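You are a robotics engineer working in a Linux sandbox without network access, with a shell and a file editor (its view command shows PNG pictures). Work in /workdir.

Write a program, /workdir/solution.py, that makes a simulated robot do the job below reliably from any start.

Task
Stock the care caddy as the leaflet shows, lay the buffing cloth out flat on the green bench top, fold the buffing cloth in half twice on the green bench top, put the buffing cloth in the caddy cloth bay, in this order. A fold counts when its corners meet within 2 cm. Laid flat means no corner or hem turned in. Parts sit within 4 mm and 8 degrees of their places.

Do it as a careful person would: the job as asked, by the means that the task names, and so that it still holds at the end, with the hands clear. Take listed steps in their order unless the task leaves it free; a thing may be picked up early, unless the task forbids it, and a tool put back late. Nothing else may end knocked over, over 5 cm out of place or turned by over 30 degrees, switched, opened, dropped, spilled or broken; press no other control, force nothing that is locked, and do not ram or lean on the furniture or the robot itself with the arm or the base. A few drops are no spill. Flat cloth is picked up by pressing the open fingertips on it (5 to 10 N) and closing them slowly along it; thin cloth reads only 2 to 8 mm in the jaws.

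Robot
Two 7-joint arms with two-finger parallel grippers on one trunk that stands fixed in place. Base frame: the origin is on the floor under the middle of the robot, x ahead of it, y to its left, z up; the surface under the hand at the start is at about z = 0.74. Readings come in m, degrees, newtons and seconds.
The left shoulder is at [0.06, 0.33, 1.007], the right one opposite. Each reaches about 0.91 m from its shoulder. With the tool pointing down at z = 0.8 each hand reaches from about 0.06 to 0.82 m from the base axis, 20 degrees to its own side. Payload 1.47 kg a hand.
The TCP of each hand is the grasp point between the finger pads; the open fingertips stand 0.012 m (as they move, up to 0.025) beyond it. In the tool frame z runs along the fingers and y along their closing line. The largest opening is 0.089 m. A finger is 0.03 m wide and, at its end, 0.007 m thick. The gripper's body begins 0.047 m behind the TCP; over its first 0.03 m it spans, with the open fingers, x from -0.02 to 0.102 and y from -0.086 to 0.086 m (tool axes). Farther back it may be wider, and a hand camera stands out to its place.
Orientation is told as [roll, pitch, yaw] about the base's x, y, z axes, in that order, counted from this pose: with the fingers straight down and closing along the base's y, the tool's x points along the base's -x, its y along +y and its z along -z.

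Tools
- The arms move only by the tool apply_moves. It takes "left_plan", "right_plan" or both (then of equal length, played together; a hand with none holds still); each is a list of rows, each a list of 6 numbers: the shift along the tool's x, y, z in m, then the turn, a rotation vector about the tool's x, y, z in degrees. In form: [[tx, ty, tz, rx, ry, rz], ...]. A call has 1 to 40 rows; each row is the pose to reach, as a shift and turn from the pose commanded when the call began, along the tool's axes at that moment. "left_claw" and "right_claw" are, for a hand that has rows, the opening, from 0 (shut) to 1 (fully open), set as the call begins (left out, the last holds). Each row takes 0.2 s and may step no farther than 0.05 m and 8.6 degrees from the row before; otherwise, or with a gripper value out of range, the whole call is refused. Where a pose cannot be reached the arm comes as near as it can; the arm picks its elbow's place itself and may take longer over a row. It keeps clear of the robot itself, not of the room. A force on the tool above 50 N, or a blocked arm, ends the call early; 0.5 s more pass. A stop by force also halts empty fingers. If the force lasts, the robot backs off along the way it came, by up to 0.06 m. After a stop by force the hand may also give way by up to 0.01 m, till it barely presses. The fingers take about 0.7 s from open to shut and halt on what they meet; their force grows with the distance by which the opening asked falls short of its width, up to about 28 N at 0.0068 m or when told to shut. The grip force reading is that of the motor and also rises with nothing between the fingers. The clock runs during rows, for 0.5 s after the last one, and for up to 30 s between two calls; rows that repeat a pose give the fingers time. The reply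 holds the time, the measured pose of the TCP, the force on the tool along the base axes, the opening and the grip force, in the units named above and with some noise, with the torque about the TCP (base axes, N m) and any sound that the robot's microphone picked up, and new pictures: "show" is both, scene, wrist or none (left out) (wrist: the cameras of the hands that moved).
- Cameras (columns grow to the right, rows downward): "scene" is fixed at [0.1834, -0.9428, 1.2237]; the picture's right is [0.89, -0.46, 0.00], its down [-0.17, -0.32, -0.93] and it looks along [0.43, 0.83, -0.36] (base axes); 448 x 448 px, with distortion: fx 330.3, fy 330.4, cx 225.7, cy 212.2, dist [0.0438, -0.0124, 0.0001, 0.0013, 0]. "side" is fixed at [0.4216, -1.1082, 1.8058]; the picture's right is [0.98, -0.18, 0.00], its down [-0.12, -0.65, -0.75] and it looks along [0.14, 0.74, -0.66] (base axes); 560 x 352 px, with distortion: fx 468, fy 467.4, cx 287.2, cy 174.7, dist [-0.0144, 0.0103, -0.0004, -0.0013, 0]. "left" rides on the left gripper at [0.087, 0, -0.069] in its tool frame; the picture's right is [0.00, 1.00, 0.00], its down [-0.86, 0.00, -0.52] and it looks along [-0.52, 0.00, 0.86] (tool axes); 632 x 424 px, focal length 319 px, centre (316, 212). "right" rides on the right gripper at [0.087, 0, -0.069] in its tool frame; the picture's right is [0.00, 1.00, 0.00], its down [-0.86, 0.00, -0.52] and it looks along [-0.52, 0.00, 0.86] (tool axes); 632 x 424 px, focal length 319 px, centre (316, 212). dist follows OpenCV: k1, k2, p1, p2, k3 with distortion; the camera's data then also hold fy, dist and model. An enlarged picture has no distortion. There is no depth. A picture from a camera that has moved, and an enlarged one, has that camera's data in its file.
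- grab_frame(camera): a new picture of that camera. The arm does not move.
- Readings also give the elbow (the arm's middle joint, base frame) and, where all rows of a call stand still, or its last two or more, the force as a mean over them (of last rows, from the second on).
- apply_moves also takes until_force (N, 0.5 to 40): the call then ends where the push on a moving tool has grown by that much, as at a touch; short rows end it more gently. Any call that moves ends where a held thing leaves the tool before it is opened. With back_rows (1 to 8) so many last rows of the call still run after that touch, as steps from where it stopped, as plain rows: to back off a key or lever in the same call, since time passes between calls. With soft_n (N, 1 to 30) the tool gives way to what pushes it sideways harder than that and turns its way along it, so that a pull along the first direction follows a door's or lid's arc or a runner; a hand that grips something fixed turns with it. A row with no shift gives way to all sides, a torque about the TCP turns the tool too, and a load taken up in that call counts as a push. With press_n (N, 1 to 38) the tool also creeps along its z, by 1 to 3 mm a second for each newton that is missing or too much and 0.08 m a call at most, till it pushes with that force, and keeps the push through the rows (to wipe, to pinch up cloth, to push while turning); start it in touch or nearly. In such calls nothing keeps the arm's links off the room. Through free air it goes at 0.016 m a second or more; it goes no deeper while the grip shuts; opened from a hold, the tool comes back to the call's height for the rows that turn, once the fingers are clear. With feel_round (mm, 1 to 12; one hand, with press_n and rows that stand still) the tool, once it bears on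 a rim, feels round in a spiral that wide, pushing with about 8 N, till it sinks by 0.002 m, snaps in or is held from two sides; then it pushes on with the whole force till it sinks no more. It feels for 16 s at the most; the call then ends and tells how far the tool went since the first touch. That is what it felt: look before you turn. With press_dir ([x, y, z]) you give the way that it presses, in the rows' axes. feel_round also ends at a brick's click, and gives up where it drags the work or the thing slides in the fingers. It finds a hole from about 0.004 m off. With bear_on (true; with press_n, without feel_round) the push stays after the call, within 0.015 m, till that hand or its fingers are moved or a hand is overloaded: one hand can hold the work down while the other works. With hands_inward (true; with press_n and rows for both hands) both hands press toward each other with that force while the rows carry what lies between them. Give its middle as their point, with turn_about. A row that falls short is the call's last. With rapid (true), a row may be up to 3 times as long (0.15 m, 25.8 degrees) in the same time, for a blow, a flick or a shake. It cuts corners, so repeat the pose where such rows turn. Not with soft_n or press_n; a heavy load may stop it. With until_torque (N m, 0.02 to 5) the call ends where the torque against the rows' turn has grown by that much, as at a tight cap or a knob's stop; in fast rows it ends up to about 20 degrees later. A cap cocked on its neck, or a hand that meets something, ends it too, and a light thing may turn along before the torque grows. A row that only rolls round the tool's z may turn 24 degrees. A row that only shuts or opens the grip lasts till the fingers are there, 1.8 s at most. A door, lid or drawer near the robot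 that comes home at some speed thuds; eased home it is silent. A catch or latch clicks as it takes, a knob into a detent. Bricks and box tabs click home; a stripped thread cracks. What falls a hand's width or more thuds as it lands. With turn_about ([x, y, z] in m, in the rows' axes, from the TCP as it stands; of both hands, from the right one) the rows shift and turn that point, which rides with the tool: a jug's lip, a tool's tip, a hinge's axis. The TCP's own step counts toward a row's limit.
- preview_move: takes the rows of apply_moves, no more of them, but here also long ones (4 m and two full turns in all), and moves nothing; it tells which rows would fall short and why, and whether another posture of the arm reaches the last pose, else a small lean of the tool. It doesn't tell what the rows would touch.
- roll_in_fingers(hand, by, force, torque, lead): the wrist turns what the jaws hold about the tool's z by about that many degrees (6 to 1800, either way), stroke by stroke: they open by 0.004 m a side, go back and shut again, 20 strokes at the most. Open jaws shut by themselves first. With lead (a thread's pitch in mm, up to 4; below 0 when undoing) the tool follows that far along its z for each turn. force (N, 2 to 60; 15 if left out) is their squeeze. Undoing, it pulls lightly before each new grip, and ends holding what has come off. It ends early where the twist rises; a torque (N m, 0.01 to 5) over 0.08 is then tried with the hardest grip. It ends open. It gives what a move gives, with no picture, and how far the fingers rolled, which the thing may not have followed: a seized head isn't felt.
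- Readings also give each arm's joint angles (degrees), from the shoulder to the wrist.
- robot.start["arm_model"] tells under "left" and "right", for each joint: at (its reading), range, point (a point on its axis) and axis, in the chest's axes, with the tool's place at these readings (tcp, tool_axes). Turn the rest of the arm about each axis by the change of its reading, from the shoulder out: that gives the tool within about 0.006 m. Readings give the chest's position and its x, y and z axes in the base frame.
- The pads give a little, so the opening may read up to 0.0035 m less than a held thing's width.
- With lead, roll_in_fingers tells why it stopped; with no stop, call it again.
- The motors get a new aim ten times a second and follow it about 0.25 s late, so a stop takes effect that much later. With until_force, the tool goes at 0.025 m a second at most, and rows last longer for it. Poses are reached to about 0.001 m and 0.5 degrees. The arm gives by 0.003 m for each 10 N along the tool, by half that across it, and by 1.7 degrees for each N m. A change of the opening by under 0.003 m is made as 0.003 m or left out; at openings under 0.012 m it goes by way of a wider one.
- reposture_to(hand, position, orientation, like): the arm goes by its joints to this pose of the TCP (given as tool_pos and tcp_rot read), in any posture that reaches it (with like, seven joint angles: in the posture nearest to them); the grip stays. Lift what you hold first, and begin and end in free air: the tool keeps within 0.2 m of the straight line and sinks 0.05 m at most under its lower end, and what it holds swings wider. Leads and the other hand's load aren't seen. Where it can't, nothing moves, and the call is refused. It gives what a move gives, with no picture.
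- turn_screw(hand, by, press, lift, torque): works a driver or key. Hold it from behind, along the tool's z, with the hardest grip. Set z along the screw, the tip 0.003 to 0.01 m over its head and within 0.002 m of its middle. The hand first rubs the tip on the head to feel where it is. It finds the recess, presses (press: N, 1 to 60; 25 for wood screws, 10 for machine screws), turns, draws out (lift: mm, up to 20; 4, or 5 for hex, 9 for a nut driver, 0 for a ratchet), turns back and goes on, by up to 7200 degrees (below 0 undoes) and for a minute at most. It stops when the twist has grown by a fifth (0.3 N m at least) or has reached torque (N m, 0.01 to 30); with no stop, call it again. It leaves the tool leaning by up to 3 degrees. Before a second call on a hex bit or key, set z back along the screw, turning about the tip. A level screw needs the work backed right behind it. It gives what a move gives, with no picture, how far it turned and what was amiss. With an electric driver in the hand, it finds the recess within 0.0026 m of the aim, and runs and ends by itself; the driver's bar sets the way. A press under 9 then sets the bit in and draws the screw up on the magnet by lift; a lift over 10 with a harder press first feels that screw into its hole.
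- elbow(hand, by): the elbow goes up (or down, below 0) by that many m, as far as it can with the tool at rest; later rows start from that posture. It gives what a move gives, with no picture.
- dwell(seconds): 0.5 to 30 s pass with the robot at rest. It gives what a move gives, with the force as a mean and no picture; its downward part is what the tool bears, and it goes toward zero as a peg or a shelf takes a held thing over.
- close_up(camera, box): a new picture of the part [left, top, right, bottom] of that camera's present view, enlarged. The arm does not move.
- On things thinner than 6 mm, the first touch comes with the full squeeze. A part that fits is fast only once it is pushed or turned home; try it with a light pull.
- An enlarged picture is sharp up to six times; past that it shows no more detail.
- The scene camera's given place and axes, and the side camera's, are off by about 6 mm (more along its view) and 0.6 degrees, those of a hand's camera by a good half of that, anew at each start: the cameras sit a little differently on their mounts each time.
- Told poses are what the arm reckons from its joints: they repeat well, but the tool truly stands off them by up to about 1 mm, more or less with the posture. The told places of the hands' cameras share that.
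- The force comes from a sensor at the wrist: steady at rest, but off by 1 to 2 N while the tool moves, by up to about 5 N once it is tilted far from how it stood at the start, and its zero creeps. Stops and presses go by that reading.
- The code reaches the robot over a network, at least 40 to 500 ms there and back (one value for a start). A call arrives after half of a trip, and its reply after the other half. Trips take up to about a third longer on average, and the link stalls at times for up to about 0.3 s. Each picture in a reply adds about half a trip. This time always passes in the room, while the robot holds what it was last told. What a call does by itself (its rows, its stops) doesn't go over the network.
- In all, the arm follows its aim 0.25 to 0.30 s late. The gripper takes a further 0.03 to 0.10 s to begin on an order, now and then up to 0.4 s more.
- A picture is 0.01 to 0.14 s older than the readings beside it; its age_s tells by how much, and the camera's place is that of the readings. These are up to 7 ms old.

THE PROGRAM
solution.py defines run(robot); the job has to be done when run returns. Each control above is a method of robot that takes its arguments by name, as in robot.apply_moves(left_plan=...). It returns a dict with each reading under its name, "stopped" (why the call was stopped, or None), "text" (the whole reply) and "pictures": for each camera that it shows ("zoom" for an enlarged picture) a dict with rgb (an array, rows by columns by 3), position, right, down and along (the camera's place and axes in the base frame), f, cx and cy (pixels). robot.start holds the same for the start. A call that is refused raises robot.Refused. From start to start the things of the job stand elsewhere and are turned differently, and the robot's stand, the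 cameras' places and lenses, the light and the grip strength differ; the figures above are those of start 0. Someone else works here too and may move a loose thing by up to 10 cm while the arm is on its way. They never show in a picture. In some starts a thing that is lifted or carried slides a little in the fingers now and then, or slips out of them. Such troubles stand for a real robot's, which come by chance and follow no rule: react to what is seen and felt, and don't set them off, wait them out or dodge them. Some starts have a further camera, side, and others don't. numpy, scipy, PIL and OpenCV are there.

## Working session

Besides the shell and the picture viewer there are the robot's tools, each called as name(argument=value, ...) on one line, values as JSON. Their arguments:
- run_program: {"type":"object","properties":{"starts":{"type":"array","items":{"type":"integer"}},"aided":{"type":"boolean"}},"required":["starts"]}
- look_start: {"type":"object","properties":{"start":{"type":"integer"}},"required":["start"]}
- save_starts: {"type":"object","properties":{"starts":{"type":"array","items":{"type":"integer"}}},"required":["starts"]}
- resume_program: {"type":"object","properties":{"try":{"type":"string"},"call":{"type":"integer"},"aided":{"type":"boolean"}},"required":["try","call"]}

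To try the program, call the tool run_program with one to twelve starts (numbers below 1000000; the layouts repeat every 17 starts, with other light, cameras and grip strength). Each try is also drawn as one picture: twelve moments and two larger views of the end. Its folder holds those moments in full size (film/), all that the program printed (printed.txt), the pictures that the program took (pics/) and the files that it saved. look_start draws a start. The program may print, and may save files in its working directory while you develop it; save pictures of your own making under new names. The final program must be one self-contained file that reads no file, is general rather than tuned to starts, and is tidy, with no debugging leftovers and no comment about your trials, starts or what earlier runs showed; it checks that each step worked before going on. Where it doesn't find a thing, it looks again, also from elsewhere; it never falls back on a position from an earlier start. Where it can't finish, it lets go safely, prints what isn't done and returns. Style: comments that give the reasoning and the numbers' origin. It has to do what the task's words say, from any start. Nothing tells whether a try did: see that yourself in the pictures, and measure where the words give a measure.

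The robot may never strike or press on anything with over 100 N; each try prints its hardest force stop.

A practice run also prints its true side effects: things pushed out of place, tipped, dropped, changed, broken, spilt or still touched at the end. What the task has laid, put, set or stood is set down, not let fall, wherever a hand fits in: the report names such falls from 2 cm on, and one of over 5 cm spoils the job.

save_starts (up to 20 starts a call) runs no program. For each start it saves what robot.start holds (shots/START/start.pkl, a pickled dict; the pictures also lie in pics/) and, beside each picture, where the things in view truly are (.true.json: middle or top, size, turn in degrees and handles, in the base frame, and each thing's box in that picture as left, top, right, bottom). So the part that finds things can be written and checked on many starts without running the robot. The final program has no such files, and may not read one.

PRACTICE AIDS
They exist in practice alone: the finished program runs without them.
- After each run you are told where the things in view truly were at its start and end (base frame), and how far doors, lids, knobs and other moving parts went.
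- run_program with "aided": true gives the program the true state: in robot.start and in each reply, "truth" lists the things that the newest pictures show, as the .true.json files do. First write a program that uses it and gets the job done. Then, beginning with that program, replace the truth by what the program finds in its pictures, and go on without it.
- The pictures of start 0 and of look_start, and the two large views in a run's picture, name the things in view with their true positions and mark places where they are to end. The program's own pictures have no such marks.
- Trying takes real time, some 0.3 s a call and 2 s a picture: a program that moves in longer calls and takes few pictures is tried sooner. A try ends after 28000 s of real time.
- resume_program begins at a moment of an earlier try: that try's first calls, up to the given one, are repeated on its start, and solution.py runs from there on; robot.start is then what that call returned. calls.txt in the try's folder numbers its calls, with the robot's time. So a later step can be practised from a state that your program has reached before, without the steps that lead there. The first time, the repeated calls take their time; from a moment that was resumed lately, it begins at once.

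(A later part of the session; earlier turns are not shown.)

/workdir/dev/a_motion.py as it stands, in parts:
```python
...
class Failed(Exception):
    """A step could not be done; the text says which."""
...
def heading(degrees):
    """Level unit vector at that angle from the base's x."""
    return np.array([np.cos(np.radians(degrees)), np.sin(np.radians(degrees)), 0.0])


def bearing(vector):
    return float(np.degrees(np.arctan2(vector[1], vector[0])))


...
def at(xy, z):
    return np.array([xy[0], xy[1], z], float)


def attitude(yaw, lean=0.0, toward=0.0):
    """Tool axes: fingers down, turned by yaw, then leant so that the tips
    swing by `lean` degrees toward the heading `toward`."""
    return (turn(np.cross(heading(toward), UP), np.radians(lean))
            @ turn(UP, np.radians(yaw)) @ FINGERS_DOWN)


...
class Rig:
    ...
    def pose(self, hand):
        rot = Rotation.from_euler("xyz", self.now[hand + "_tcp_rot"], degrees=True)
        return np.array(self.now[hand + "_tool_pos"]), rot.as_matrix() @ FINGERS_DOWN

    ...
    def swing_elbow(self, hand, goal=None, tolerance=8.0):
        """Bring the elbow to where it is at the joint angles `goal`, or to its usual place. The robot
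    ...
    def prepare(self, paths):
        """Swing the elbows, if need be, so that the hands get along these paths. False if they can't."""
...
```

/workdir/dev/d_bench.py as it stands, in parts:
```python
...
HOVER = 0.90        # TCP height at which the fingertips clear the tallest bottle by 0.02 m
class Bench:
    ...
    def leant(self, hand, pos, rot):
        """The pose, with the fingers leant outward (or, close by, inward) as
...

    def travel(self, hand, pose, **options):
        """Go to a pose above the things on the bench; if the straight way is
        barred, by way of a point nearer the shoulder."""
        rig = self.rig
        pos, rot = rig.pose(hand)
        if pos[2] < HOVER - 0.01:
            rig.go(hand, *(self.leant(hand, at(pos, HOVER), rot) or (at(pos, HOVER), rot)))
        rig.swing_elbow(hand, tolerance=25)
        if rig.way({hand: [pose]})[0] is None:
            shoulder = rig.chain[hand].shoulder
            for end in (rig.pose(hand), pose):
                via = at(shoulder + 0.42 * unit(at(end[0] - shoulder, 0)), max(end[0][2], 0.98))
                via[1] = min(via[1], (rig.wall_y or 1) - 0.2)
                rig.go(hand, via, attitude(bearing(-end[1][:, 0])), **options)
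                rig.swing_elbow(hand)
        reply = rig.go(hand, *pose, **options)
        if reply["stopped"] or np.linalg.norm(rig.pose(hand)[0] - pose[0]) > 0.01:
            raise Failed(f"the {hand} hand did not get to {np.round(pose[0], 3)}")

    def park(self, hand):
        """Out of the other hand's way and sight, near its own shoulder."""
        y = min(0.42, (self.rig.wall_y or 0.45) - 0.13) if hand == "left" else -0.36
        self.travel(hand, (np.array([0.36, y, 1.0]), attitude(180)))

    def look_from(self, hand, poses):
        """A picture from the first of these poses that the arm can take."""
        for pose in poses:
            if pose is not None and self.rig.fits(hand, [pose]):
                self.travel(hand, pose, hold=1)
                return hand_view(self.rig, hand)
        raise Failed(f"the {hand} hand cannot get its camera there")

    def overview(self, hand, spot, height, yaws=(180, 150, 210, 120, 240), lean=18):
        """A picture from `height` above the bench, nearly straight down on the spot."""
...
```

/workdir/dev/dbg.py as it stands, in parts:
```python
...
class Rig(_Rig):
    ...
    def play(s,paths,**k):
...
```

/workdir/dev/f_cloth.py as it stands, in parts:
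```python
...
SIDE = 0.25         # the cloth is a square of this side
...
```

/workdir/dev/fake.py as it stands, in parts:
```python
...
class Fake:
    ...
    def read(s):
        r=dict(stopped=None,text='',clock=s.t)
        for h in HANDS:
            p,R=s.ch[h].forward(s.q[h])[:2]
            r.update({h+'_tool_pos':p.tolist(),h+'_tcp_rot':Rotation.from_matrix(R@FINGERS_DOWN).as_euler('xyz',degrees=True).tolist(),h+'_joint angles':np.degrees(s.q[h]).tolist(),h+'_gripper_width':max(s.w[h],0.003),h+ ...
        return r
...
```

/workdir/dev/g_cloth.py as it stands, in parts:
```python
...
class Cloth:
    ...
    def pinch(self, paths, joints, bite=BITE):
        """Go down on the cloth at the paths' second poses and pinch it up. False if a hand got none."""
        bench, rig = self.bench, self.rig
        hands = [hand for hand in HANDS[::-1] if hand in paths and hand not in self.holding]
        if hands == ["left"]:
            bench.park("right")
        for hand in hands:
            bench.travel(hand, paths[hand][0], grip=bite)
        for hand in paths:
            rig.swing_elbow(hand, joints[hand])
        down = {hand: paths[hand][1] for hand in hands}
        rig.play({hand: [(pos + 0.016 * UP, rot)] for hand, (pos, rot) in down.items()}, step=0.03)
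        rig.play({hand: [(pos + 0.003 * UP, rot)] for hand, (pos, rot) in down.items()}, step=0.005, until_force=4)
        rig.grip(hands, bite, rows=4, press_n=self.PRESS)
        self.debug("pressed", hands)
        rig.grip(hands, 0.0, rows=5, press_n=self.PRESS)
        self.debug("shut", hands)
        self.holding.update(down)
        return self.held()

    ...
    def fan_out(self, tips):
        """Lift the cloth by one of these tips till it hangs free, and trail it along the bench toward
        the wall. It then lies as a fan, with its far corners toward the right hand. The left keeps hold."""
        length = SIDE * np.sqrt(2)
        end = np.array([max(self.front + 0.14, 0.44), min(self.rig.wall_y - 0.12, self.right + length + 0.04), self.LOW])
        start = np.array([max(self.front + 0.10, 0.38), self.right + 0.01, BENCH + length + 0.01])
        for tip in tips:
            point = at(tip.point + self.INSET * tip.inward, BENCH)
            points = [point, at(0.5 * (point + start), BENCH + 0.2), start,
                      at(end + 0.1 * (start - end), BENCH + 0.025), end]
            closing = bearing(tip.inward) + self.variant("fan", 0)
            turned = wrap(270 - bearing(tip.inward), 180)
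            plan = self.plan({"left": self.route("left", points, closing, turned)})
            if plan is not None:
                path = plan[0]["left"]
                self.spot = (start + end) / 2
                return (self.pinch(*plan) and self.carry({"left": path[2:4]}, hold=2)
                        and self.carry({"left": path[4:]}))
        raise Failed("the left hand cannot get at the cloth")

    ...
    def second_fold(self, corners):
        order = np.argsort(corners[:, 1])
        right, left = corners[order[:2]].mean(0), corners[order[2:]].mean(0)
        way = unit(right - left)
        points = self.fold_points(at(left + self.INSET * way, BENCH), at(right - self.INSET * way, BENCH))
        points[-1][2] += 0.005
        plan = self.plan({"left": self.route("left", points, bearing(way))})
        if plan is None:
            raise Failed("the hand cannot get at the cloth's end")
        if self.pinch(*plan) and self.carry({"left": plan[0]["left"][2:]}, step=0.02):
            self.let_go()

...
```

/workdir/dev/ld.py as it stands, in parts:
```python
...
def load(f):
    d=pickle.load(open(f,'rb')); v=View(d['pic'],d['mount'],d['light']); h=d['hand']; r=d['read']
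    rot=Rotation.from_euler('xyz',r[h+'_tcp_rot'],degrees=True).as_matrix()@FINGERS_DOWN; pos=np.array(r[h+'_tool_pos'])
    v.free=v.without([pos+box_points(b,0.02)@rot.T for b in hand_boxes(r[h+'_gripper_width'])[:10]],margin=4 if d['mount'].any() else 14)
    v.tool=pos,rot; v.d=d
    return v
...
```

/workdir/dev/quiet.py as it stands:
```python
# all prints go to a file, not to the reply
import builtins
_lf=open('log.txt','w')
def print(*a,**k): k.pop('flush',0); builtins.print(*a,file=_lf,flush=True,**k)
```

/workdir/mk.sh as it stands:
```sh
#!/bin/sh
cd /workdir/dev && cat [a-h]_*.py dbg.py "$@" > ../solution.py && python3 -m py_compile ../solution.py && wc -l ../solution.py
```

```bash
cd /workdir && python3 - <<'E'
p='dev/d_bench.py'; s=open(p).read()
a=s.index('    def travel('); b=s.index('    def look_from(')
s=s[:a]+'''    def travel(self, hand, pose, **options):
        """Go to a pose above the things on the bench; if the straight way is barred,
        by way of a point where the arm and the wrist are in the middle of their ranges."""
        rig, shoulder = self.rig, self.rig.chain[hand].shoulder
        pos, rot = rig.pose(hand)
        if pos[2] < HOVER - 0.05:
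            path = {hand: [self.leant(hand, at(pos, HOVER), rot) or (at(pos, HOVER), rot)]}
            rig.prepare(path)
            rig.play(path)
        rig.swing_elbow(hand, tolerance=25 if hand == "right" else 60)
        start = rig.pose(hand)

        def via(end, height):
            azimuth = bearing(end[0] - shoulder)
            point = at(shoulder + 0.42 * heading(azimuth), max(end[0][2], height))
            point[1] = min(point[1], (rig.wall_y or 1) - 0.2)
            return point, attitude(azimuth + 180)

        paths = [[pose]] + [[via(end, height) for end in ends] + [pose]
                            for height in (0.98, 1.12) for ends in ([pose], [start], [start, pose])]
        path = next((path for path in paths if rig.prepare({hand: path})), [pose])
        reply = rig.play({hand: path}, **options)
        if reply["stopped"] or np.linalg.norm(rig.pose(hand)[0] - pose[0]) > 0.01:
            raise Failed(f"the {hand} hand did not get to {np.round(pose[0], 3)}")

    def park(self, hand):
        """Out of the other hand's way and sight."""
        y = min(0.48, (self.rig.wall_y or 0.45) - 0.11) if hand == "left" else -0.3
        pos = np.array([0.38, y, 1.0])
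        if np.linalg.norm(self.rig.pose(hand)[0] - pos) > 0.02:
            self.travel(hand, (pos, attitude(180)))

'''+s[b:]
open(p,'w').write(s)
p='dev/g_cloth.py'; s=open(p).read()
s=s.replace('''        if hands == ["left"]:
            bench.park("right")
''','')
s=s.replace('''        length = SIDE * np.sqrt(2)
''','''        self.bench.park("right")
        length = SIDE * np.sqrt(2)
''').replace('''        order = np.argsort(corners[:, 1])
''','''        self.bench.park("right")
        order = np.argsort(corners[:, 1])
''')
open(p,'w').write(s)
E
python3 dev/t_plan.py 0 14 12 15 11
```

```text
start 0 0.278 -0.036
  fan view [-0.01  0.  ]   l:yaw190 ln0 sw-45 -> True cpu0.8 sim26 rep2
  spread view [-0.01 -0.  ]   r:yaw225 ln0 sw-0 -> None cpu0.8 sim24 rep1
  near view [-0.01  0.  ]   r:yaw110 ln0 sw0 l:yaw90 ln0 sw-31 -> True cpu0.8 sim33 rep2
  far view [-0.01  0.  ]   r:yaw270 ln0 sw-4 l:yaw270 ln0 sw-33 -> True cpu0.7 sim35 rep2
  fold1 view [-0.01  0.  ]   r:yaw110 ln0 sw1 l:yaw90 ln0 sw-31 -> None cpu0.8 sim32 rep3
  fold2 view [-0.01  0.  ]   l:yaw180 ln0 sw-32 -> None cpu0.7 sim29 rep2
  bay view [-0.01  0.  ]   r:yaw180 ln0 sw2 -> None cpu0.5 sim28 rep2
start 14 0.428 -0.036
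  fan view [-0.01 -0.  ]   l:yaw190 ln0 sw-31 -> True cpu0.7 sim27 rep2
  spread view [-0.01  0.  ]   r:yaw225 ln0 sw-25 -> None cpu1.1 sim24 rep1
  near view [-0.01  0.  ]   r:yaw90 ln0 sw8 l:yaw90 ln0 sw-28 -> True cpu1.3 sim36 rep3
  far view [-0.01  0.  ]   r:yaw270 ln0 sw-5 l:yaw270 ln0 sw-45 -> True cpu0.8 sim33 rep1
  fold1 view [-0.01  0.  ]   r:yaw90 ln0 sw8 l:yaw90 ln0 sw-28 -> None cpu0.7 sim33 rep3
  fold2 view [-0.01  0.  ]   l:yaw180 ln0 sw-31 -> None cpu0.8 sim28 rep1
  bay view [-0.01  0.  ]   r:yaw180 ln0 sw-2 -> None cpu0.7 sim30 rep3
start 12 0.278 0.164
  fan view [-0.08 -0.12]   l:yaw190 ln0 sw-35 -> True cpu1.1 sim22 rep0
  spread view [-0.08 -0.04]   r:yaw225 ln20 sw-4 -> None cpu2.1 sim32 rep5
  near view [-0.01 -0.08]   r:yaw270 ln0 sw-9 l:yaw270 ln0 sw-9 -> True cpu1.6 sim32 rep2
  far view [-0.08 -0.04]   r:yaw270 ln10 sw-15 l:yaw270 ln0 sw-33 -> True cpu1.6 sim34 rep2
  fold1 view [-0.08 -0.04]   r:yaw270 ln0 sw-9 l:yaw270 ln0 sw-9 -> None cpu1.1 sim36 rep5
  fold2 view [-0.08 -0.04]   l:yaw0 ln0 sw-45 -> None cpu0.9 sim37 rep4
  bay view [-0.08 -0.04]   r:yaw180 ln10 sw3 -> None cpu1.8 sim34 rep3
start 15 0.228 0.014
  fan view [-0.01 -0.  ]   l:yaw190 ln0 sw-42 -> True cpu0.5 sim26 rep2
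  spread view [-0.01 -0.  ]   r:yaw225 ln0 sw4 -> None cpu0.8 sim25 rep1
  near view [-0.01  0.  ]   r:yaw110 ln0 sw9 l:yaw90 ln0 sw-11 -> True cpu0.8 sim28 rep0
  far view [-0.01  0.  ]   r:yaw270 ln0 sw-10 l:yaw270 ln0 sw-33 -> True cpu0.7 sim37 rep3
  fold1 view [-0.01  0.  ]   r:yaw110 ln0 sw-0 l:yaw90 ln0 sw-30 -> None cpu0.8 sim32 rep3
  fold2 view [-0.01 -0.  ]   l:yaw0 ln20 sw-45 -> None cpu0.8 sim33 rep2
  bay view [-0.01  0.  ]   r:yaw180 ln0 sw-13 -> None cpu0.5 sim27 rep0
start 11 0.378 0.064
  fan view [-0.08 -0.04]   l:yaw190 ln0 sw-46 -> True cpu0.8 sim25 rep1
  spread view [-0.01 -0.08]   r:yaw225 ln10 sw-17 -> None cpu1.6 sim22 rep0
  near view [-0.01  0.  ]   r:yaw110 ln0 sw-3 l:yaw90 ln0 sw-15 -> True cpu1.3 sim31 rep1
  far view [-0.01  0.  ]   r:yaw270 ln0 sw-24 l:yaw270 ln0 sw-32 -> True cpu1.1 sim37 rep3
  fold1 view [-0.01  0.  ]   r:yaw110 ln0 sw14 l:yaw90 ln0 sw-15 FAILED there is no clear way for the right and left arm cpu1.1 sim37 rep6
  fold2 view [-0.01  0.  ]   l:yaw0 ln20 sw-35 -> None cpu0.8 sim34 rep2
  bay view [-0.01  0.  ]   r:yaw180 ln0 sw-5 -> None cpu1.1 sim35 rep4
```

```bash
cd /workdir && for s in $(seq 0 16); do ls shots/$s/pics | grep -q side.png && echo -n "$s "; done; sed -i 's/self.travel(hand, (pos, attitude(180)))/self.travel(hand, (pos, attitude(180)), grip=0.03)/' dev/d_bench.py; python3 - <<'E'
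import pickle
for s in range(17):
    d=pickle.load(open(f'/workdir/shots/{s}/start.pkl','rb')); k=int(abs(d['left_tool_pos'][0])*1e4); print(s,k%4,end=' | ')
E
./mk.sh quiet.py r1.py c1.py
```

```text
0 1 2 3 4 5 6 7 8 9 10 11 12 13 14 15 16 0 1 | 1 1 | 2 0 | 3 1 | 4 2 | 5 0 | 6 0 | 7 3 | 8 3 | 9 0 | 10 1 | 11 2 | 12 0 | 13 1 | 14 3 | 15 3 | 16 0 | 2179 ../solution.py
```

run_program(starts=[0,5,7,10,11,12,14,15], aided=true)

```text
start 0: the program ran to its end; ended at 233 s after 107 calls; force stops 0; side effects: ck cloth is still touched; picture: runs/019_start0/film.png
truly, at the start (base frame, m): guitar polish bottle middle [0.393, -0.368, 0.796], turned -91.0 degrees; lemon oil bottle middle [0.301, -0.284, 0.789], turned 161.0 degrees; fret paste tin middle [0.343, -0.108, 0.753], turned 46.0 degrees; string cleaner stick middle [0.376, -0.269, 0.78], turned 45.0 degrees; fret eraser middle [0.445, 0.059, 0.754], turned -123.0 degrees; dusting brush middle [0.466, -0.008, 0.79], turned -83.0 degrees; buffing cloth middle [0.529, 0.203, 0.759], its own corners [[0.486, 0.209, 0.741], [0.553, 0.142, 0.741], [0.571, 0.149, 0.801], [0.549, 0.329, 0.742]], 25% lying open; green bench top top [0.678, 0.035, 0.74], turned 90.0 degrees; caddy cloth bay top [0.532, -0.136, 0.746], turned 90.0 degrees; care caddy middle [0.532, -0.202, 0.757], turned -90.0 degrees
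truly, at the end (base frame, m): guitar polish bottle middle [0.393, -0.368, 0.796], turned -91.0 degrees; lemon oil bottle middle [0.301, -0.284, 0.789], turned 161.0 degrees; fret paste tin middle [0.343, -0.108, 0.753], turned 46.0 degrees; string cleaner stick middle [0.376, -0.269, 0.78], turned 45.0 degrees; fret eraser middle [0.466, -0.327, 0.774], turned -90.0 degrees; dusting brush middle [0.472, -0.26, 0.798], turned -83.0 degrees; buffing cloth middle [0.391, -0.044, 0.917], its own corners [[0.425, 0.005, 0.741], [0.33, -0.026, 0.855], [0.389, -0.005, 1.11], [0.338, -0.039, 0.849]], 11% lying open; green bench top top [0.678, 0.035, 0.74], turned 90.0 degrees; caddy cloth bay top [0.532, -0.136, 0.746], turned 90.0 degrees; care caddy middle [0.532, -0.202, 0.757], turned -90.0 degrees

start 5: the program ran to its end; ended at 126 s after 74 calls; force stops 0; side effects: ck cloth is still touched; picture: runs/019_start5/film.png
truly, at the start (base frame, m): guitar polish bottle middle [0.313, -0.271, 0.796], turned -43.0 degrees; lemon oil bottle middle [0.381, -0.307, 0.789], turned 110.0 degrees; fret paste tin middle [0.362, -0.105, 0.753], turned -145.0 degrees; string cleaner stick middle [0.324, -0.195, 0.78], turned -144.0 degrees; fret eraser middle [0.461, 0.058, 0.754], turned -138.0 degrees; dusting brush middle [0.373, -0.033, 0.79], turned -64.0 degrees; buffing cloth middle [0.484, 0.199, 0.76], its own corners [[0.437, 0.175, 0.741], [0.488, 0.11, 0.741], [0.421, 0.15, 0.763], [0.538, 0.288, 0.744]], 21% lying open; green bench top top [0.677, 0.085, 0.74], turned 90.0 degrees; caddy cloth bay top [0.532, -0.086, 0.746], turned 90.0 degrees; care caddy middle [0.532, -0.152, 0.757], turned -90.0 degrees; care kit leaflet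 middle [0.835, -0.106, 0.873], turned -90.0 degrees
truly, at the end (base frame, m): guitar polish bottle middle [0.598, -0.28, 0.804], turned -38.0 degrees; lemon oil bottle middle [0.381, -0.307, 0.789], turned 110.0 degrees; fret paste tin middle [0.362, -0.105, 0.753], turned -145.0 degrees; string cleaner stick middle [0.324, -0.195, 0.78], turned -144.0 degrees; fret eraser middle [0.466, -0.277, 0.774], turned -90.0 degrees; dusting brush middle [0.373, -0.033, 0.79], turned -64.0 degrees; buffing cloth middle [0.406, 0.258, 0.749], its own corners [[0.36, 0.166, 0.757], [0.374, 0.093, 0.741], [0.376, 0.295, 0.741], [0.435, 0.347, 0.741]], 46% lying open; green bench top top [0.677, 0.085, 0.74], turned 90.0 degrees; caddy cloth bay top [0.532, -0.086, 0.746], turned 90.0 degrees

start 7: the program ran to its end; ended at 187 s after 94 calls; force stops 0; side effects: none; picture: runs/019_start7/film.png
truly, at the start (base frame, m): guitar polish bottle middle [0.365, -0.163, 0.796], turned -120.0 degrees; lemon oil bottle middle [0.333, -0.273, 0.789], turned 77.0 degrees; fret paste tin middle [0.32, 0.146, 0.753], turned -50.0 degrees; string cleaner stick middle [0.285, -0.28, 0.78], turned -107.0 degrees; fret eraser middle [0.343, -0.029, 0.754], turned 161.0 degrees; dusting brush middle [0.341, 0.026, 0.79], turned -79.0 degrees; buffing cloth middle [0.458, 0.246, 0.763], its own corners [[0.408, 0.25, 0.741], [0.428, 0.142, 0.741], [0.392, 0.236, 0.796], [0.547, 0.356, 0.741]], 23% lying open; green bench top top [0.677, 0.135, 0.74], turned 90.0 degrees; caddy cloth bay top [0.532, -0.036, 0.746], turned 90.0 degrees; care caddy middle [0.532, -0.102, 0.757], turned -90.0 degrees; care kit leaflet middle [0.841, -0.05, 0.873], turned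 -89.0 degrees
truly, at the end (base frame, m): guitar polish bottle middle [0.365, -0.163, 0.796], turned -120.0 degrees; lemon oil bottle middle [0.333, -0.273, 0.789], turned 77.0 degrees; fret paste tin middle [0.534, -0.23, 0.775], turned -50.0 degrees; string cleaner stick middle [0.285, -0.28, 0.78], turned -107.0 degrees; fret eraser middle [0.343, -0.029, 0.754], turned 161.0 degrees; dusting brush middle [0.472, -0.16, 0.798], turned -79.0 degrees; buffing cloth middle [0.415, 0.312, 0.753], its own corners [[0.385, 0.378, 0.741], [0.337, 0.25, 0.743], [0.354, 0.165, 0.741], [0.44, 0.342, 0.744]], 32% lying open; green bench top top [0.677, 0.135, 0.74], turned 90.0 degrees; caddy cloth bay top [0.532, -0.036, 0.746], turned 90.0 degrees

start 10: the program ran to its end; ended at 152 s after 84 calls; force stops 0; side effects: none; picture: runs/019_start10/film.png
truly, at the start (base frame, m): guitar polish bottle middle [0.478, -0.105, 0.796], turned 101.0 degrees; lemon oil bottle middle [0.519, -0.294, 0.789], turned -167.0 degrees; fret paste tin middle [0.491, 0.04, 0.753], turned 52.0 degrees; string cleaner stick middle [0.526, -0.358, 0.78], turned -166.0 degrees; fret eraser middle [0.538, -0.179, 0.754], turned 72.0 degrees; dusting brush middle [0.545, -0.052, 0.79], turned -72.0 degrees; buffing cloth middle [0.668, 0.249, 0.762], its own corners [[0.618, 0.238, 0.741], [0.677, 0.16, 0.741], [0.611, 0.212, 0.769], [0.735, 0.334, 0.743]], 19% lying open; green bench top top [0.827, 0.035, 0.74], turned 90.0 degrees; caddy cloth bay top [0.682, -0.136, 0.746], turned 90.0 degrees; care caddy middle [0.682, -0.202, 0.757], turned -90.0 degrees
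truly, at the end (base frame, m): guitar polish bottle middle [0.478, -0.105, 0.796], turned 101.0 degrees; lemon oil bottle middle [0.519, -0.294, 0.789], turned -167.0 degrees; fret paste tin middle [0.682, -0.33, 0.775], turned 53.0 degrees; string cleaner stick middle [0.526, -0.358, 0.78], turned -166.0 degrees; fret eraser middle [0.538, -0.179, 0.754], turned 72.0 degrees; dusting brush middle [0.622, -0.259, 0.798], turned -72.0 degrees; buffing cloth middle [0.57, 0.19, 0.75], its own corners [[0.584, 0.091, 0.744], [0.563, 0.312, 0.754], [0.535, 0.152, 0.777], [0.536, 0.032, 0.741]], 39% lying open; green bench top top [0.827, 0.035, 0.74], turned 90.0 degrees; caddy cloth bay top [0.682, -0.136, 0.746], turned 90.0 degrees

start 11: the program ran to its end; ended at 140 s after 75 calls; force stops 0; side effects: ck cloth is still touched; picture: runs/019_start11/film.png
truly, at the start (base frame, m): guitar polish bottle middle [0.443, -0.049, 0.796], turned -155.0 degrees; lemon oil bottle middle [0.441, -0.231, 0.789], turned -49.0 degrees; fret paste tin middle [0.618, 0.106, 0.753], turned 8.0 degrees; string cleaner stick middle [0.498, -0.102, 0.78], turned 164.0 degrees; fret eraser middle [0.412, 0.017, 0.754], turned -49.0 degrees; dusting brush middle [0.511, 0.123, 0.79], turned -92.0 degrees; buffing cloth middle [0.629, 0.312, 0.758], its own corners [[0.574, 0.296, 0.741], [0.619, 0.217, 0.741], [0.667, 0.203, 0.744], [0.677, 0.419, 0.742]], 27% lying open; green bench top top [0.777, 0.135, 0.74], turned 90.0 degrees; caddy cloth bay top [0.632, -0.036, 0.746], turned 90.0 degrees; care caddy middle [0.632, -0.102, 0.757], turned -90.0 degrees
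truly, at the end (base frame, m): guitar polish bottle middle [0.443, -0.049, 0.796], turned -155.0 degrees; lemon oil bottle middle [0.441, -0.231, 0.789], turned -49.0 degrees; fret paste tin middle [0.632, -0.23, 0.775], turned 7.0 degrees; string cleaner stick middle [0.498, -0.102, 0.78], turned 164.0 degrees; fret eraser middle [0.412, 0.017, 0.754], turned -49.0 degrees; dusting brush middle [0.572, -0.161, 0.798], turned -91.0 degrees; buffing cloth middle [0.486, 0.308, 0.747], its own corners [[0.468, 0.164, 0.741], [0.517, 0.261, 0.746], [0.568, 0.461, 0.747], [0.452, 0.209, 0.745]], 36% lying open; green bench top top [0.777, 0.135, 0.74], turned 90.0 degrees; caddy cloth bay top [0.632, -0.036, 0.746], turned 90.0 degrees

start 12: the program ran to its end; ended at 209 s after 107 calls; force stops 0; side effects: ck cloth is still touched; picture: runs/019_start12/film.png
truly, at the start (base frame, m): guitar polish bottle middle [0.301, -0.18, 0.796], turned 37.0 degrees; lemon oil bottle middle [0.37, -0.057, 0.789], turned 36.0 degrees; fret paste tin middle [0.308, 0.043, 0.753], turned 35.0 degrees; string cleaner stick middle [0.31, -0.047, 0.78], turned 146.0 degrees; fret eraser middle [0.356, 0.217, 0.754], turned -167.0 degrees; dusting brush middle [0.421, 0.234, 0.79], turned -113.0 degrees; buffing cloth middle [0.554, 0.369, 0.765], its own corners [[0.506, 0.347, 0.741], [0.6, 0.295, 0.741], [0.508, 0.337, 0.797], [0.563, 0.488, 0.741]], 19% lying open; green bench top top [0.677, 0.235, 0.74], turned 90.0 degrees; caddy cloth bay top [0.532, 0.064, 0.746], turned 90.0 degrees; care caddy middle [0.532, -0.002, 0.757], turned -90.0 degrees; care kit leaflet middle [0.813, 0.095, 0.873], turned -70.0 degrees
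truly, at the end (base frame, m): guitar polish bottle middle [0.599, -0.13, 0.804], turned 36.0 degrees; lemon oil bottle middle [0.37, -0.057, 0.789], turned 36.0 degrees; fret paste tin middle [0.308, 0.043, 0.753], turned 35.0 degrees; string cleaner stick middle [0.31, -0.047, 0.78], turned 146.0 degrees; fret eraser middle [0.467, -0.129, 0.774], turned -90.0 degrees; dusting brush middle [0.473, -0.06, 0.798], turned -113.0 degrees; buffing cloth middle [0.4, 0.385, 0.748], its own corners [[0.448, 0.558, 0.747], [0.393, 0.287, 0.745], [0.422, 0.215, 0.744], [0.349, 0.337, 0.788]], 36% lying open; green bench top top [0.677, 0.235, 0.74], turned 90.0 degrees; caddy cloth bay top [0.532, 0.064, 0.746], turned 90.0 degrees

start 14: the program ran to its end; ended at 180 s after 82 calls; force stops 0; side effects: ck cloth is still touched; picture: runs/019_start14/film.png
truly, at the start (base frame, m): guitar polish bottle middle [0.514, -0.398, 0.796], turned -117.0 degrees; lemon oil bottle middle [0.544, -0.291, 0.789], turned 84.0 degrees; fret paste tin middle [0.502, -0.145, 0.753], turned -29.0 degrees; string cleaner stick middle [0.48, -0.262, 0.78], turned -48.0 degrees; fret eraser middle [0.54, -0.241, 0.754], turned -159.0 degrees; dusting brush middle [0.477, -0.01, 0.79], turned -126.0 degrees; buffing cloth middle [0.665, 0.206, 0.757], its own corners [[0.62, 0.21, 0.741], [0.648, 0.113, 0.741], [0.64, 0.216, 0.748], [0.681, 0.338, 0.741]], 22% lying open; green bench top top [0.827, 0.035, 0.74], turned 90.0 degrees; caddy cloth bay top [0.682, -0.136, 0.746], turned 90.0 degrees; care caddy middle [0.682, -0.202, 0.757], turned -90.0 degrees
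truly, at the end (base frame, m): guitar polish bottle middle [0.514, -0.398, 0.796], turned -117.0 degrees; lemon oil bottle middle [0.544, -0.291, 0.789], turned 84.0 degrees; fret paste tin middle [0.502, -0.145, 0.753], turned -29.0 degrees; string cleaner stick middle [0.48, -0.262, 0.78], turned -48.0 degrees; fret eraser middle [0.54, -0.241, 0.754], turned -159.0 degrees; dusting brush middle [0.622, -0.261, 0.798], turned -125.0 degrees; buffing cloth middle [0.548, 0.182, 0.752], its own corners [[0.511, 0.075, 0.745], [0.593, 0.188, 0.741], [0.572, 0.379, 0.755], [0.593, 0.135, 0.741]], 34% lying open; green bench top top [0.827, 0.035, 0.74], turned 90.0 degrees; caddy cloth bay top [0.682, -0.136, 0.746], turned 90.0 degrees

start 15: the program ran to its end; ended at 199 s after 114 calls; force stops 0; side effects: ck cloth is still touched; picture: runs/019_start15/film.png
truly, at the start (base frame, m): guitar polish bottle middle [0.327, -0.288, 0.796], turned 5.0 degrees; lemon oil bottle middle [0.269, -0.314, 0.789], turned 17.0 degrees; fret paste tin middle [0.312, -0.213, 0.753], turned -35.0 degrees; string cleaner stick middle [0.241, -0.244, 0.78], turned -46.0 degrees; fret eraser middle [0.261, -0.005, 0.754], turned 46.0 degrees; dusting brush middle [0.355, 0.096, 0.79], turned -52.0 degrees; buffing cloth middle [0.472, 0.24, 0.764], its own corners [[0.431, 0.229, 0.741], [0.485, 0.145, 0.741], [0.425, 0.237, 0.784], [0.522, 0.361, 0.741]], 19% lying open; green bench top top [0.627, 0.085, 0.74], turned 90.0 degrees; caddy cloth bay top [0.482, -0.086, 0.746], turned 90.0 degrees; care caddy middle [0.482, -0.152, 0.757], turned -90.0 degrees; care kit leaflet middle [0.746, 0.042, 0.873], turned -85.0 degrees
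truly, at the end (base frame, m): guitar polish bottle middle [0.327, -0.288, 0.796], turned 5.0 degrees; lemon oil bottle middle [0.269, -0.314, 0.789], turned 17.0 degrees; fret paste tin middle [0.312, -0.213, 0.753], turned -35.0 degrees; string cleaner stick middle [0.241, -0.244, 0.78], turned -46.0 degrees; fret eraser middle [0.427, -0.261, 0.774], turned 81.0 degrees; dusting brush middle [0.444, -0.195, 0.798], turned -61.0 degrees; buffing cloth middle [0.42, 0.228, 0.751], its own corners [[0.399, 0.208, 0.741], [0.435, 0.101, 0.767], [0.402, 0.172, 0.747], [0.446, 0.414, 0.741]], 46% lying open; green bench top top [0.627, 0.085, 0.74], turned 90.0 degrees; caddy cloth bay top [0.522, -0.082, 0.746], turned 81.0 degrees; care caddy middle [0.512, -0.148, 0.757], turned -99.0 degrees; care kit leaflet middle [0.746, 0.042, 0.873], turned -85.0 degrees
```

```bash
cd /workdir; for s in 0 5 7 10 11 12 14 15; do echo "== $s"; sed -n '/CLOTH/,$p' runs/019_start$s/log.txt | cut -c1-220 | grep -v '^  File\|\^\^\|~~'; done
```

```text
== 0
CLOTH 44 {'fan': 90, 'bay': 45, 'rounds': 6}
#47 t=91 sides [224, 138, 191, 116] 27 151
    truth [[486, 209, 741], [553, 142, 741], [571, 149, 801], [549, 329, 742]] 0.25 0.801
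#47 t=91 chose [524, 343, 742] [504, 108, 742]
#56 t=111 pressed r[529, 121, 744] yaw105 ln1 sw5 F[0.0, -0.8, 5.6] w30.0 l[546, 327, 745] yaw85 ln0 sw-33 F[-0.6, -0.5, 5.3] w30.0
#57 t=118 shut r[529, 121, 743] yaw105 ln0 sw5 F[-1.0, -0.5, 6.4] w2.0 l[546, 327, 745] yaw85 ln0 sw-32 F[1.0, 0.1, 5.0] w2.4
#58 t=121 carried l[621, 229, 996] yaw90 ln0 sw-38 F[0.1, 0.1, 0.1] w2.4 r[620, 27, 997] yaw110 ln0 sw6 F[-0.2, -0.1, -0.6] w2.0
#60 t=128 stretched l[622, 349, 996] yaw90 ln0 sw-37 F[0.1, -3.2, 0.0] w2.4 r[619, 30, 997] yaw110 ln0 sw6 F[0.1, 2.9, -0.2] w2.0
#62 t=133 carried l[351, 289, 746] yaw90 ln0 sw-24 F[0.5, -3.8, 1.9] w2.4 r[353, -32, 747] yaw110 ln0 sw1 F[0.3, 3.5, 1.0] w2.0
#71 t=147 sides [148, 272, 252, 328] 59 203
    truth [[533, 100, 741], [407, -53, 749], [503, 147, 746], [368, 301, 745]] 0.46 0.772
#71 t=147 chose [368, 302, 742] [533, 99, 742]
#79 t=168 pressed r[508, 97, 742] yaw309 ln0 sw-10 F[-0.1, -1.3, 7.0] w30.0 l[360, 278, 742] yaw309 ln0 sw-27 F[0.2, -0.4, 3.7] w30.4
#80 t=175 shut r[508, 98, 742] yaw309 ln0 sw-10 F[-0.2, 0.4, 6.3] w2.0 l[360, 278, 742] yaw309 ln0 sw-27 F[-0.6, -0.3, 6.2] w3.6
#81 t=178 carried l[288, 243, 998] yaw270 ln0 sw-53 F[0.1, -0.2, 0.2] w2.8 r[291, 11, 997] yaw270 ln0 sw4 F[0.0, 0.0, -0.2] w2.0
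#83 t=182 stretched l[289, 271, 998] yaw270 ln0 sw-48 F[0.1, -1.4, 0.1] w2.8 r[291, 13, 997] yaw270 ln0 sw4 F[0.3, 1.4, -0.1] w2.0
#87 t=190 carried l[558, 254, 745] yaw270 ln0 sw-35 F[0.5, -0.1, 0.0] w2.8 r[558, 1, 745] yaw270 ln0 sw3 F[0.1, -0.1, 1.5] w2.0
#96 t=204 sides [286, 267, 291, 263] 21 275
    truth [[535, -6, 741], [298, -4, 741], [294, 256, 741], [581, 256, 741]] 0.85 0.77
#103 t=220 pressed l[316, 244, 742] yaw151 ln0 sw-19 F[-2.0, 0.6, 10.4] w30.0
#104 t=227 shut l[315, 244, 742] yaw151 ln0 sw-19 F[-0.6, -0.3, 6.3] w2.8
#105 t=232 carried l[391, -27, 1101] yaw90 ln0 sw13 F[-0.1, 0.0, 0.0] w2.8
le "solution.py", line 394, in prepare
    self.swing_elbow(hand, joints[hand], 2.0)
    self.call("reposture_to", hand=hand, position=pos.tolist(),
              orientation=list(self.now[hand + "_tcp_rot"]), like=np.degrees(q).tolist())
    r=super().call(name,**a); s.note(r); s.n+=1
    reply = getattr(self.robot, name)(**args)
Refused: it found no way there; nothing moved

rt 276 231.8 ['polish', 'oil', 'paste', 'strings']
== 5
CLOTH 45 {'fan': 0, 'bay': 45, 'rounds': 6}
#48 t=74 sides [149, 106, 270, 142] 34 136
    truth [[437, 175, 741], [488, 110, 741], [421, 150, 763], [538, 288, 744]] 0.21 0.792
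#55 t=88 pressed l[435, 158, 748] yaw123 ln0 sw-38 F[-0.6, -0.4, 5.3] w29.7
#56 t=90 shut l[435, 158, 747] yaw123 ln0 sw-38 F[-0.2, 0.7, 6.3] w0.0
#63 t=101 sides [126, 89, 308, 196] 50 143
    truth [[441, 187, 741], [486, 93, 741], [421, 153, 741], [532, 285, 746]] 0.23 0.793
#68 t=112 pressed l[523, 325, 745] yaw160 ln0 sw-32 F[-0.3, 0.1, 4.7] w29.9
#69 t=114 shut l[523, 325, 744] yaw159 ln0 sw-32 F[0.4, -0.1, 4.5] w2.3
#70 t=118 carried l[391, 22, 1100] yaw180 ln0 sw-53 F[0.0, 0.1, -0.1] w2.3
#72 t=123 carried l[439, 404, 745] yaw180 ln0 sw-21 F[-0.8, -0.6, 0.4] w2.3
   ! 74 right hand out of reach, approached as far as the arm can: row 13 (row 13: the arm would meet the other arm; short by 0.007 m and 0.0 degrees)
   ! 74 stopped in row 13 (left hand): the arm was blocked (arm near the other arm); the commanded pose is now the measured one
Traceback (most recent call last):
<run_path>.Failed: the right hand did not get to [0.4 0.2 1.1]

rt 156 126.1 ['oil', 'paste', 'strings', 'brush']
== 7
CLOTH 49 {'fan': 90, 'bay': 90, 'rounds': 6}
#52 t=93 sides [197, 132, 221, 92] 28 145
    truth [[408, 250, 741], [428, 142, 741], [392, 236, 796], [547, 356, 741]] 0.23 0.812
#59 t=110 pressed l[534, 338, 742] yaw232 ln0 sw-34 F[-0.8, -0.6, 6.6] w30.3
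#60 t=112 shut l[534, 339, 742] yaw232 ln0 sw-34 F[-0.1, 0.4, 5.9] w1.1
#61 t=116 carried l[385, 74, 1100] yaw270 ln0 sw-59 F[-0.1, 0.1, -0.5] w0.4
#72 t=136 sides [144, 110, 89, 101] 22 103
    truth [[333, 77, 744], [407, 29, 741], [461, 10, 778], [360, 75, 788]] 0.14 0.801
#78 t=152 pressed l[336, 36, 746] yaw168 ln0 sw-24 F[-0.7, 0.8, 5.3] w29.6
#79 t=155 shut l[336, 36, 746] yaw168 ln0 sw-24 F[-0.8, 1.1, 6.0] w4.1
#80 t=160 carried l[386, 74, 1102] yaw90 ln0 sw-18 F[2.9, 0.9, -0.1] w3.3
#82 t=165 carried l[440, 448, 746] yaw90 ln10 sw5 F[-0.7, 0.5, 1.7] w3.7
#88 t=173 length 295
 rig.swing_elbow(hand, tolerance=25 if hand == "right" else 60)
    self.call("reposture_to", hand=hand, position=pos.tolist(),
              orientation=list(self.now[hand + "_tcp_rot"]), like=np.degrees(q).tolist())
    r=super().call(name,**a); s.note(r); s.n+=1
    reply = getattr(self.robot, name)(**args)
Refused: it found no way there; nothing moved

rt 293 186.0 ['polish', 'oil', 'strings', 'eraser']
== 10
CLOTH 45 {'fan': 90, 'bay': 45, 'rounds': 6}
#48 t=82 sides [178, 109, 199, 79] 25 129
    truth [[618, 238, 741], [677, 160, 741], [611, 212, 769], [735, 334, 743]] 0.19 0.811
#55 t=96 pressed l[681, 167, 745] yaw266 ln0 sw-34 F[0.0, 0.1, 5.0] w30.0
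#56 t=99 shut l[681, 167, 744] yaw266 ln0 sw-35 F[-0.4, -0.2, 5.1] w0.0
#67 t=116 sides [199, 115, 199, 81] 27 136
    truth [[617, 240, 741], [677, 158, 741], [611, 211, 780], [734, 334, 743]] 0.22 0.808
#73 t=129 pressed l[681, 166, 744] yaw277 ln0 sw-35 F[-1.2, 0.3, 6.3] w30.5
#74 t=132 shut l[681, 166, 744] yaw277 ln0 sw-35 F[-0.9, 0.3, 5.7] w1.9
#75 t=136 carried l[538, -25, 1098] yaw270 ln0 sw-38 F[0.0, 0.0, -0.5] w1.6
#77 t=140 carried l[582, 358, 746] yaw270 ln0 sw-27 F[0.0, -0.4, 0.9] w1.6
#81 t=144 length 327
   WHY ['left'] [array([562., 359., 910.])] [array([-130.,  -25.,  121.,  110.,   25.,   59.,   70.]), array([ 46.,  30.,  14.,  60., -24.,  80.,  59.])] (np.float64(0.63), np.float64(0.006))
Traceback (most recent call last):
<run_path>.Failed: there is no clear way for the left arm

rt 178 152.3 ['polish', 'oil', 'strings', 'eraser']
== 11
CLOTH 43 {'fan': 0, 'bay': 90, 'rounds': 6}
#46 t=72 sides [148, 134, 140, 209] 35 150
    truth [[574, 296, 741], [619, 217, 741], [667, 203, 744], [677, 419, 742]] 0.27 0.79
#51 t=83 pressed l[612, 238, 745] yaw200 ln0 sw-38 F[-1.1, -0.4, 6.2] w30.0
#52 t=90 shut l[613, 237, 744] yaw200 ln1 sw-38 F[-1.6, -0.3, 6.9] w1.6
#53 t=94 carried l[486, 75, 1102] yaw180 ln0 sw-25 F[-0.2, 0.2, -0.9] w1.2
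   ! 56 stopped in row 19 (left hand): the held thing left the tool; the commanded pose is now the measured one
#56 t=100 carried l[525, 458, 745] yaw180 ln0 sw-33 F[-0.5, 0.0, -0.5] w0.4
#64 t=109 sides [111, 274, 167, 363] 48 178
    truth [[509, 184, 741], [580, 229, 747], [602, 461, 742], [541, 176, 757]] 0.37 0.768
#69 t=120 pressed l[564, 444, 741] yaw210 ln1 sw-40 F[-1.7, -0.9, 6.8] w30.4
#70 t=126 shut l[564, 444, 742] yaw211 ln1 sw-40 F[0.0, -0.8, 4.6] w3.2
#71 t=131 carried l[483, 73, 1099] yaw180 ln0 sw-41 F[-0.5, 0.0, -0.5] w2.7
#73 t=136 carried l[525, 457, 745] yaw180 ln0 sw-31 F[-0.4, 0.1, 0.0] w3.2
   ! 75 right hand out of reach, approached as far as the arm can: row 13 (row 13: the arm would meet the other arm; short by 0.017 m and 1.0 degrees)
Traceback (most recent call last):
<run_path>.Failed: the right hand did not get to [0.4 0.2 1.1]

rt 194 139.4 ['polish', 'oil', 'strings', 'eraser']
== 12
CLOTH 60 {'fan': 0, 'bay': 45, 'rounds': 6}
#64 t=114 sides [131, 160, 73, 235] 21 130
    truth [[506, 347, 741], [600, 295, 741], [508, 337, 797], [563, 488, 741]] 0.19 0.807
#69 t=126 pressed l[564, 488, 743] yaw193 ln0 sw-33 F[-0.9, -0.6, 5.5] w29.9
#70 t=132 shut l[565, 488, 743] yaw193 ln0 sw-33 F[0.6, 0.2, 5.5] w2.9
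#71 t=137 carried l[389, 174, 1100] yaw180 ln0 sw-55 F[0.5, -0.2, -0.5] w2.9
#73 t=142 carried l[443, 557, 746] yaw180 ln0 sw18 F[0.3, -0.7, 0.1] w2.9
#80 t=151 length 276
#88 t=164 sides [344, 119, 210, 188] 57 185
    truth [[339, 322, 747], [361, 292, 741], [517, 390, 741], [413, 547, 741]] 0.4 0.773
#96 t=183 pressed l[348, 318, 744] yaw104 ln0 sw-14 F[0.7, -0.7, 5.5] w29.9
#97 t=189 shut l[348, 319, 743] yaw104 ln0 sw-14 F[0.6, -0.1, 5.9] w2.9
#98 t=194 carried l[389, 174, 1101] yaw180 ln0 sw-58 F[0.5, 0.0, -0.7] w1.5
#100 t=199 carried l[441, 558, 746] yaw180 ln0 sw19 F[0.6, -0.2, -0.4] w1.5
#106 t=207 length 343
#106 t=207 chose [423, 215, 742]
 rig.swing_elbow(hand, tolerance=25 if hand == "right" else 60)
    self.call("reposture_to", hand=hand, position=pos.tolist(),
              orientation=list(self.now[hand + "_tcp_rot"]), like=np.degrees(q).tolist())
    r=super().call(name,**a); s.note(r); s.n+=1
    reply = getattr(self.robot, name)(**args)
Refused: it found no way there; nothing moved

rt 289 207.4 ['oil', 'paste', 'strings']
== 14
CLOTH 30 {'fan': 90, 'bay': 90, 'rounds': 6}
#33 t=67 sides [252, 109, 216, 86] 23 139
    truth [[620, 210, 741], [648, 113, 741], [640, 216, 748], [681, 338, 741]] 0.22 0.794
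#39 t=82 pressed l[707, 329, 742] yaw76 ln0 sw-33 F[-1.8, 0.1, 7.3] w30.1
#40 t=89 shut l[707, 329, 742] yaw76 ln0 sw-33 F[-1.1, 0.2, 6.7] w3.6
#41 t=94 carried l[534, -25, 1099] yaw90 ln0 sw-35 F[-0.2, 0.0, -0.1] w3.6
#43 t=99 carried l[572, 358, 746] yaw90 ln0 sw-26 F[0.2, 0.1, 0.2] w3.6
#47 t=103 length 331
#47 t=103 chose [485, 144, 742]
#52 t=114 pressed r[507, 149, 744] yaw103 ln0 sw4 F[-0.4, -0.1, 5.1] w30.1
#53 t=116 shut r[507, 150, 744] yaw103 ln0 sw5 F[0.6, 0.3, 6.5] w8.8
#54 t=120 carried l[748, 234, 1000] yaw107 ln10 sw-40 F[0.3, -0.3, 0.3] w3.6 r[746, 25, 996] yaw121 ln20 sw4 F[-0.1, 0.3, 0.1] w3.2
#56 t=124 stretched l[747, 276, 1000] yaw107 ln10 sw-37 F[-0.1, -2.4, -0.3] w3.6 r[745, 27, 996] yaw121 ln20 sw4 F[0.3, 2.9, 0.3] w3.2
#58 t=128 carried l[478, 255, 745] yaw108 ln1 sw-23 F[0.2, -1.1, 0.8] w3.6 r[481, 6, 751] yaw120 ln1 sw2 F[1.8, 1.7, 7.9] w3.2
#67 t=141 sides [270, 187, 252, 250] 20 238
    truth [[470, 25, 742], [626, -8, 773], [695, 209, 745], [486, 264, 743]] 0.65 0.784
#73 t=155 pressed l[678, 198, 742] yaw213 ln0 sw-32 F[-1.5, -0.4, 7.5] w29.5
#74 t=162 shut l[679, 198, 742] yaw213 ln0 sw-32 F[-1.1, 0.1, 6.8] w2.3
#75 t=166 carried l[534, -27, 1098] yaw270 ln0 sw-45 F[0.2, -0.1, 0.2] w2.3
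#77 t=171 carried l[572, 357, 745] yaw270 ln0 sw-31 F[0.5, -0.5, 0.1] w2.3
   ! 79 right hand out of reach, approached as far as the arm can: row 13 (row 13: the arm would meet the other arm; short by 0.005 m and 0.0 degrees)
#81 t=176 length 323
#81 t=176 chose [461, 162, 742]
   ! 82 right hand out of reach, approached as far as the arm can: row 1 (row 1: the arm would meet the other arm; short by 0.02 m and 4.0 degrees)
Traceback (most recent call last):
<run_path>.Failed: the right hand did not get to [0.5 0.2 0.9]

rt 266 180.0 ['polish', 'oil', 'paste', 'strings', 'eraser']
== 15
CLOTH 54 {'fan': 90, 'bay': 90, 'rounds': 6}
#58 t=85 sides [107, 110, 265, 144] 24 131
    truth [[431, 229, 741], [485, 145, 741], [425, 237, 784], [522, 361, 741]] 0.19 0.818
#65 t=101 pressed l[529, 345, 745] yaw73 ln10 sw-34 F[-0.2, -0.1, 4.7] w29.9
#66 t=104 shut l[529, 346, 745] yaw73 ln10 sw-34 F[-0.5, 1.2, 6.0] w0.0
#75 t=117 sides [169, 172, 263, 53] 32 136
    truth [[430, 229, 741], [467, 118, 744], [437, 250, 780], [521, 365, 741]] 0.21 0.811
#75 t=117 chose [561, 326, 742] [466, 117, 742]
#82 t=129 pressed r[452, 139, 744] yaw246 ln0 sw-15 F[-0.7, -0.6, 6.0] w30.4 l[535, 323, 744] yaw245 ln0 sw-33 F[-1.2, -0.5, 6.8] w30.4
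#83 t=135 shut r[453, 140, 744] yaw246 ln0 sw-15 F[-0.4, 0.3, 6.0] w2.9 l[536, 323, 744] yaw246 ln0 sw-33 F[0.2, 0.6, 6.1] w9.2
#84 t=138 carried l[291, 280, 999] yaw270 ln0 sw-63 F[0.0, 0.0, -0.2] w2.9 r[289, 82, 996] yaw270 ln1 sw1 F[-0.2, 0.0, -0.3] w2.0
#86 t=145 stretched l[290, 404, 998] yaw270 ln1 sw-36 F[0.4, -3.0, -0.1] w2.9 r[289, 85, 997] yaw270 ln0 sw1 F[-0.3, 2.8, -0.3] w2.0
#88 t=149 carried l[558, 339, 747] yaw270 ln0 sw-28 F[-0.4, -1.4, 5.0] w2.9 r[559, 29, 774] yaw270 ln1 sw-14 F[-13.0, -0.8, 40.9] w1.5
#98 t=163 sides [297, 289, 319, 116] 33 236
    truth [[369, 135, 753], [599, 44, 756], [523, 282, 741], [485, 396, 741]] 0.63 0.784
#105 t=177 pressed l[493, 375, 742] yaw105 ln0 sw-40 F[-0.3, -0.4, 6.6] w29.9
#106 t=183 shut l[494, 375, 742] yaw104 ln1 sw-39 F[0.3, -0.4, 6.0] w1.5
#107 t=188 carried l[383, 24, 1102] yaw90 ln0 sw-59 F[0.0, 0.0, -0.1] w1.5
#109 t=193 carried l[439, 409, 747] yaw90 ln10 sw-33 F[0.2, 0.0, 0.2] w1.5
#113 t=196 length 344
#113 t=196 chose [309, 163, 742]
   ! 114 right hand out of reach, approached as far as the arm can: row 8 (row 8: the arm would meet the other arm; short by 0.019 m and 7.0 degrees)
Traceback (most recent call last):
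<run_path>.Failed: the right hand did not get to [0.3 0.2 0.9]

rt 273 198.8 ['polish', 'oil', 'paste', 'strings']
```

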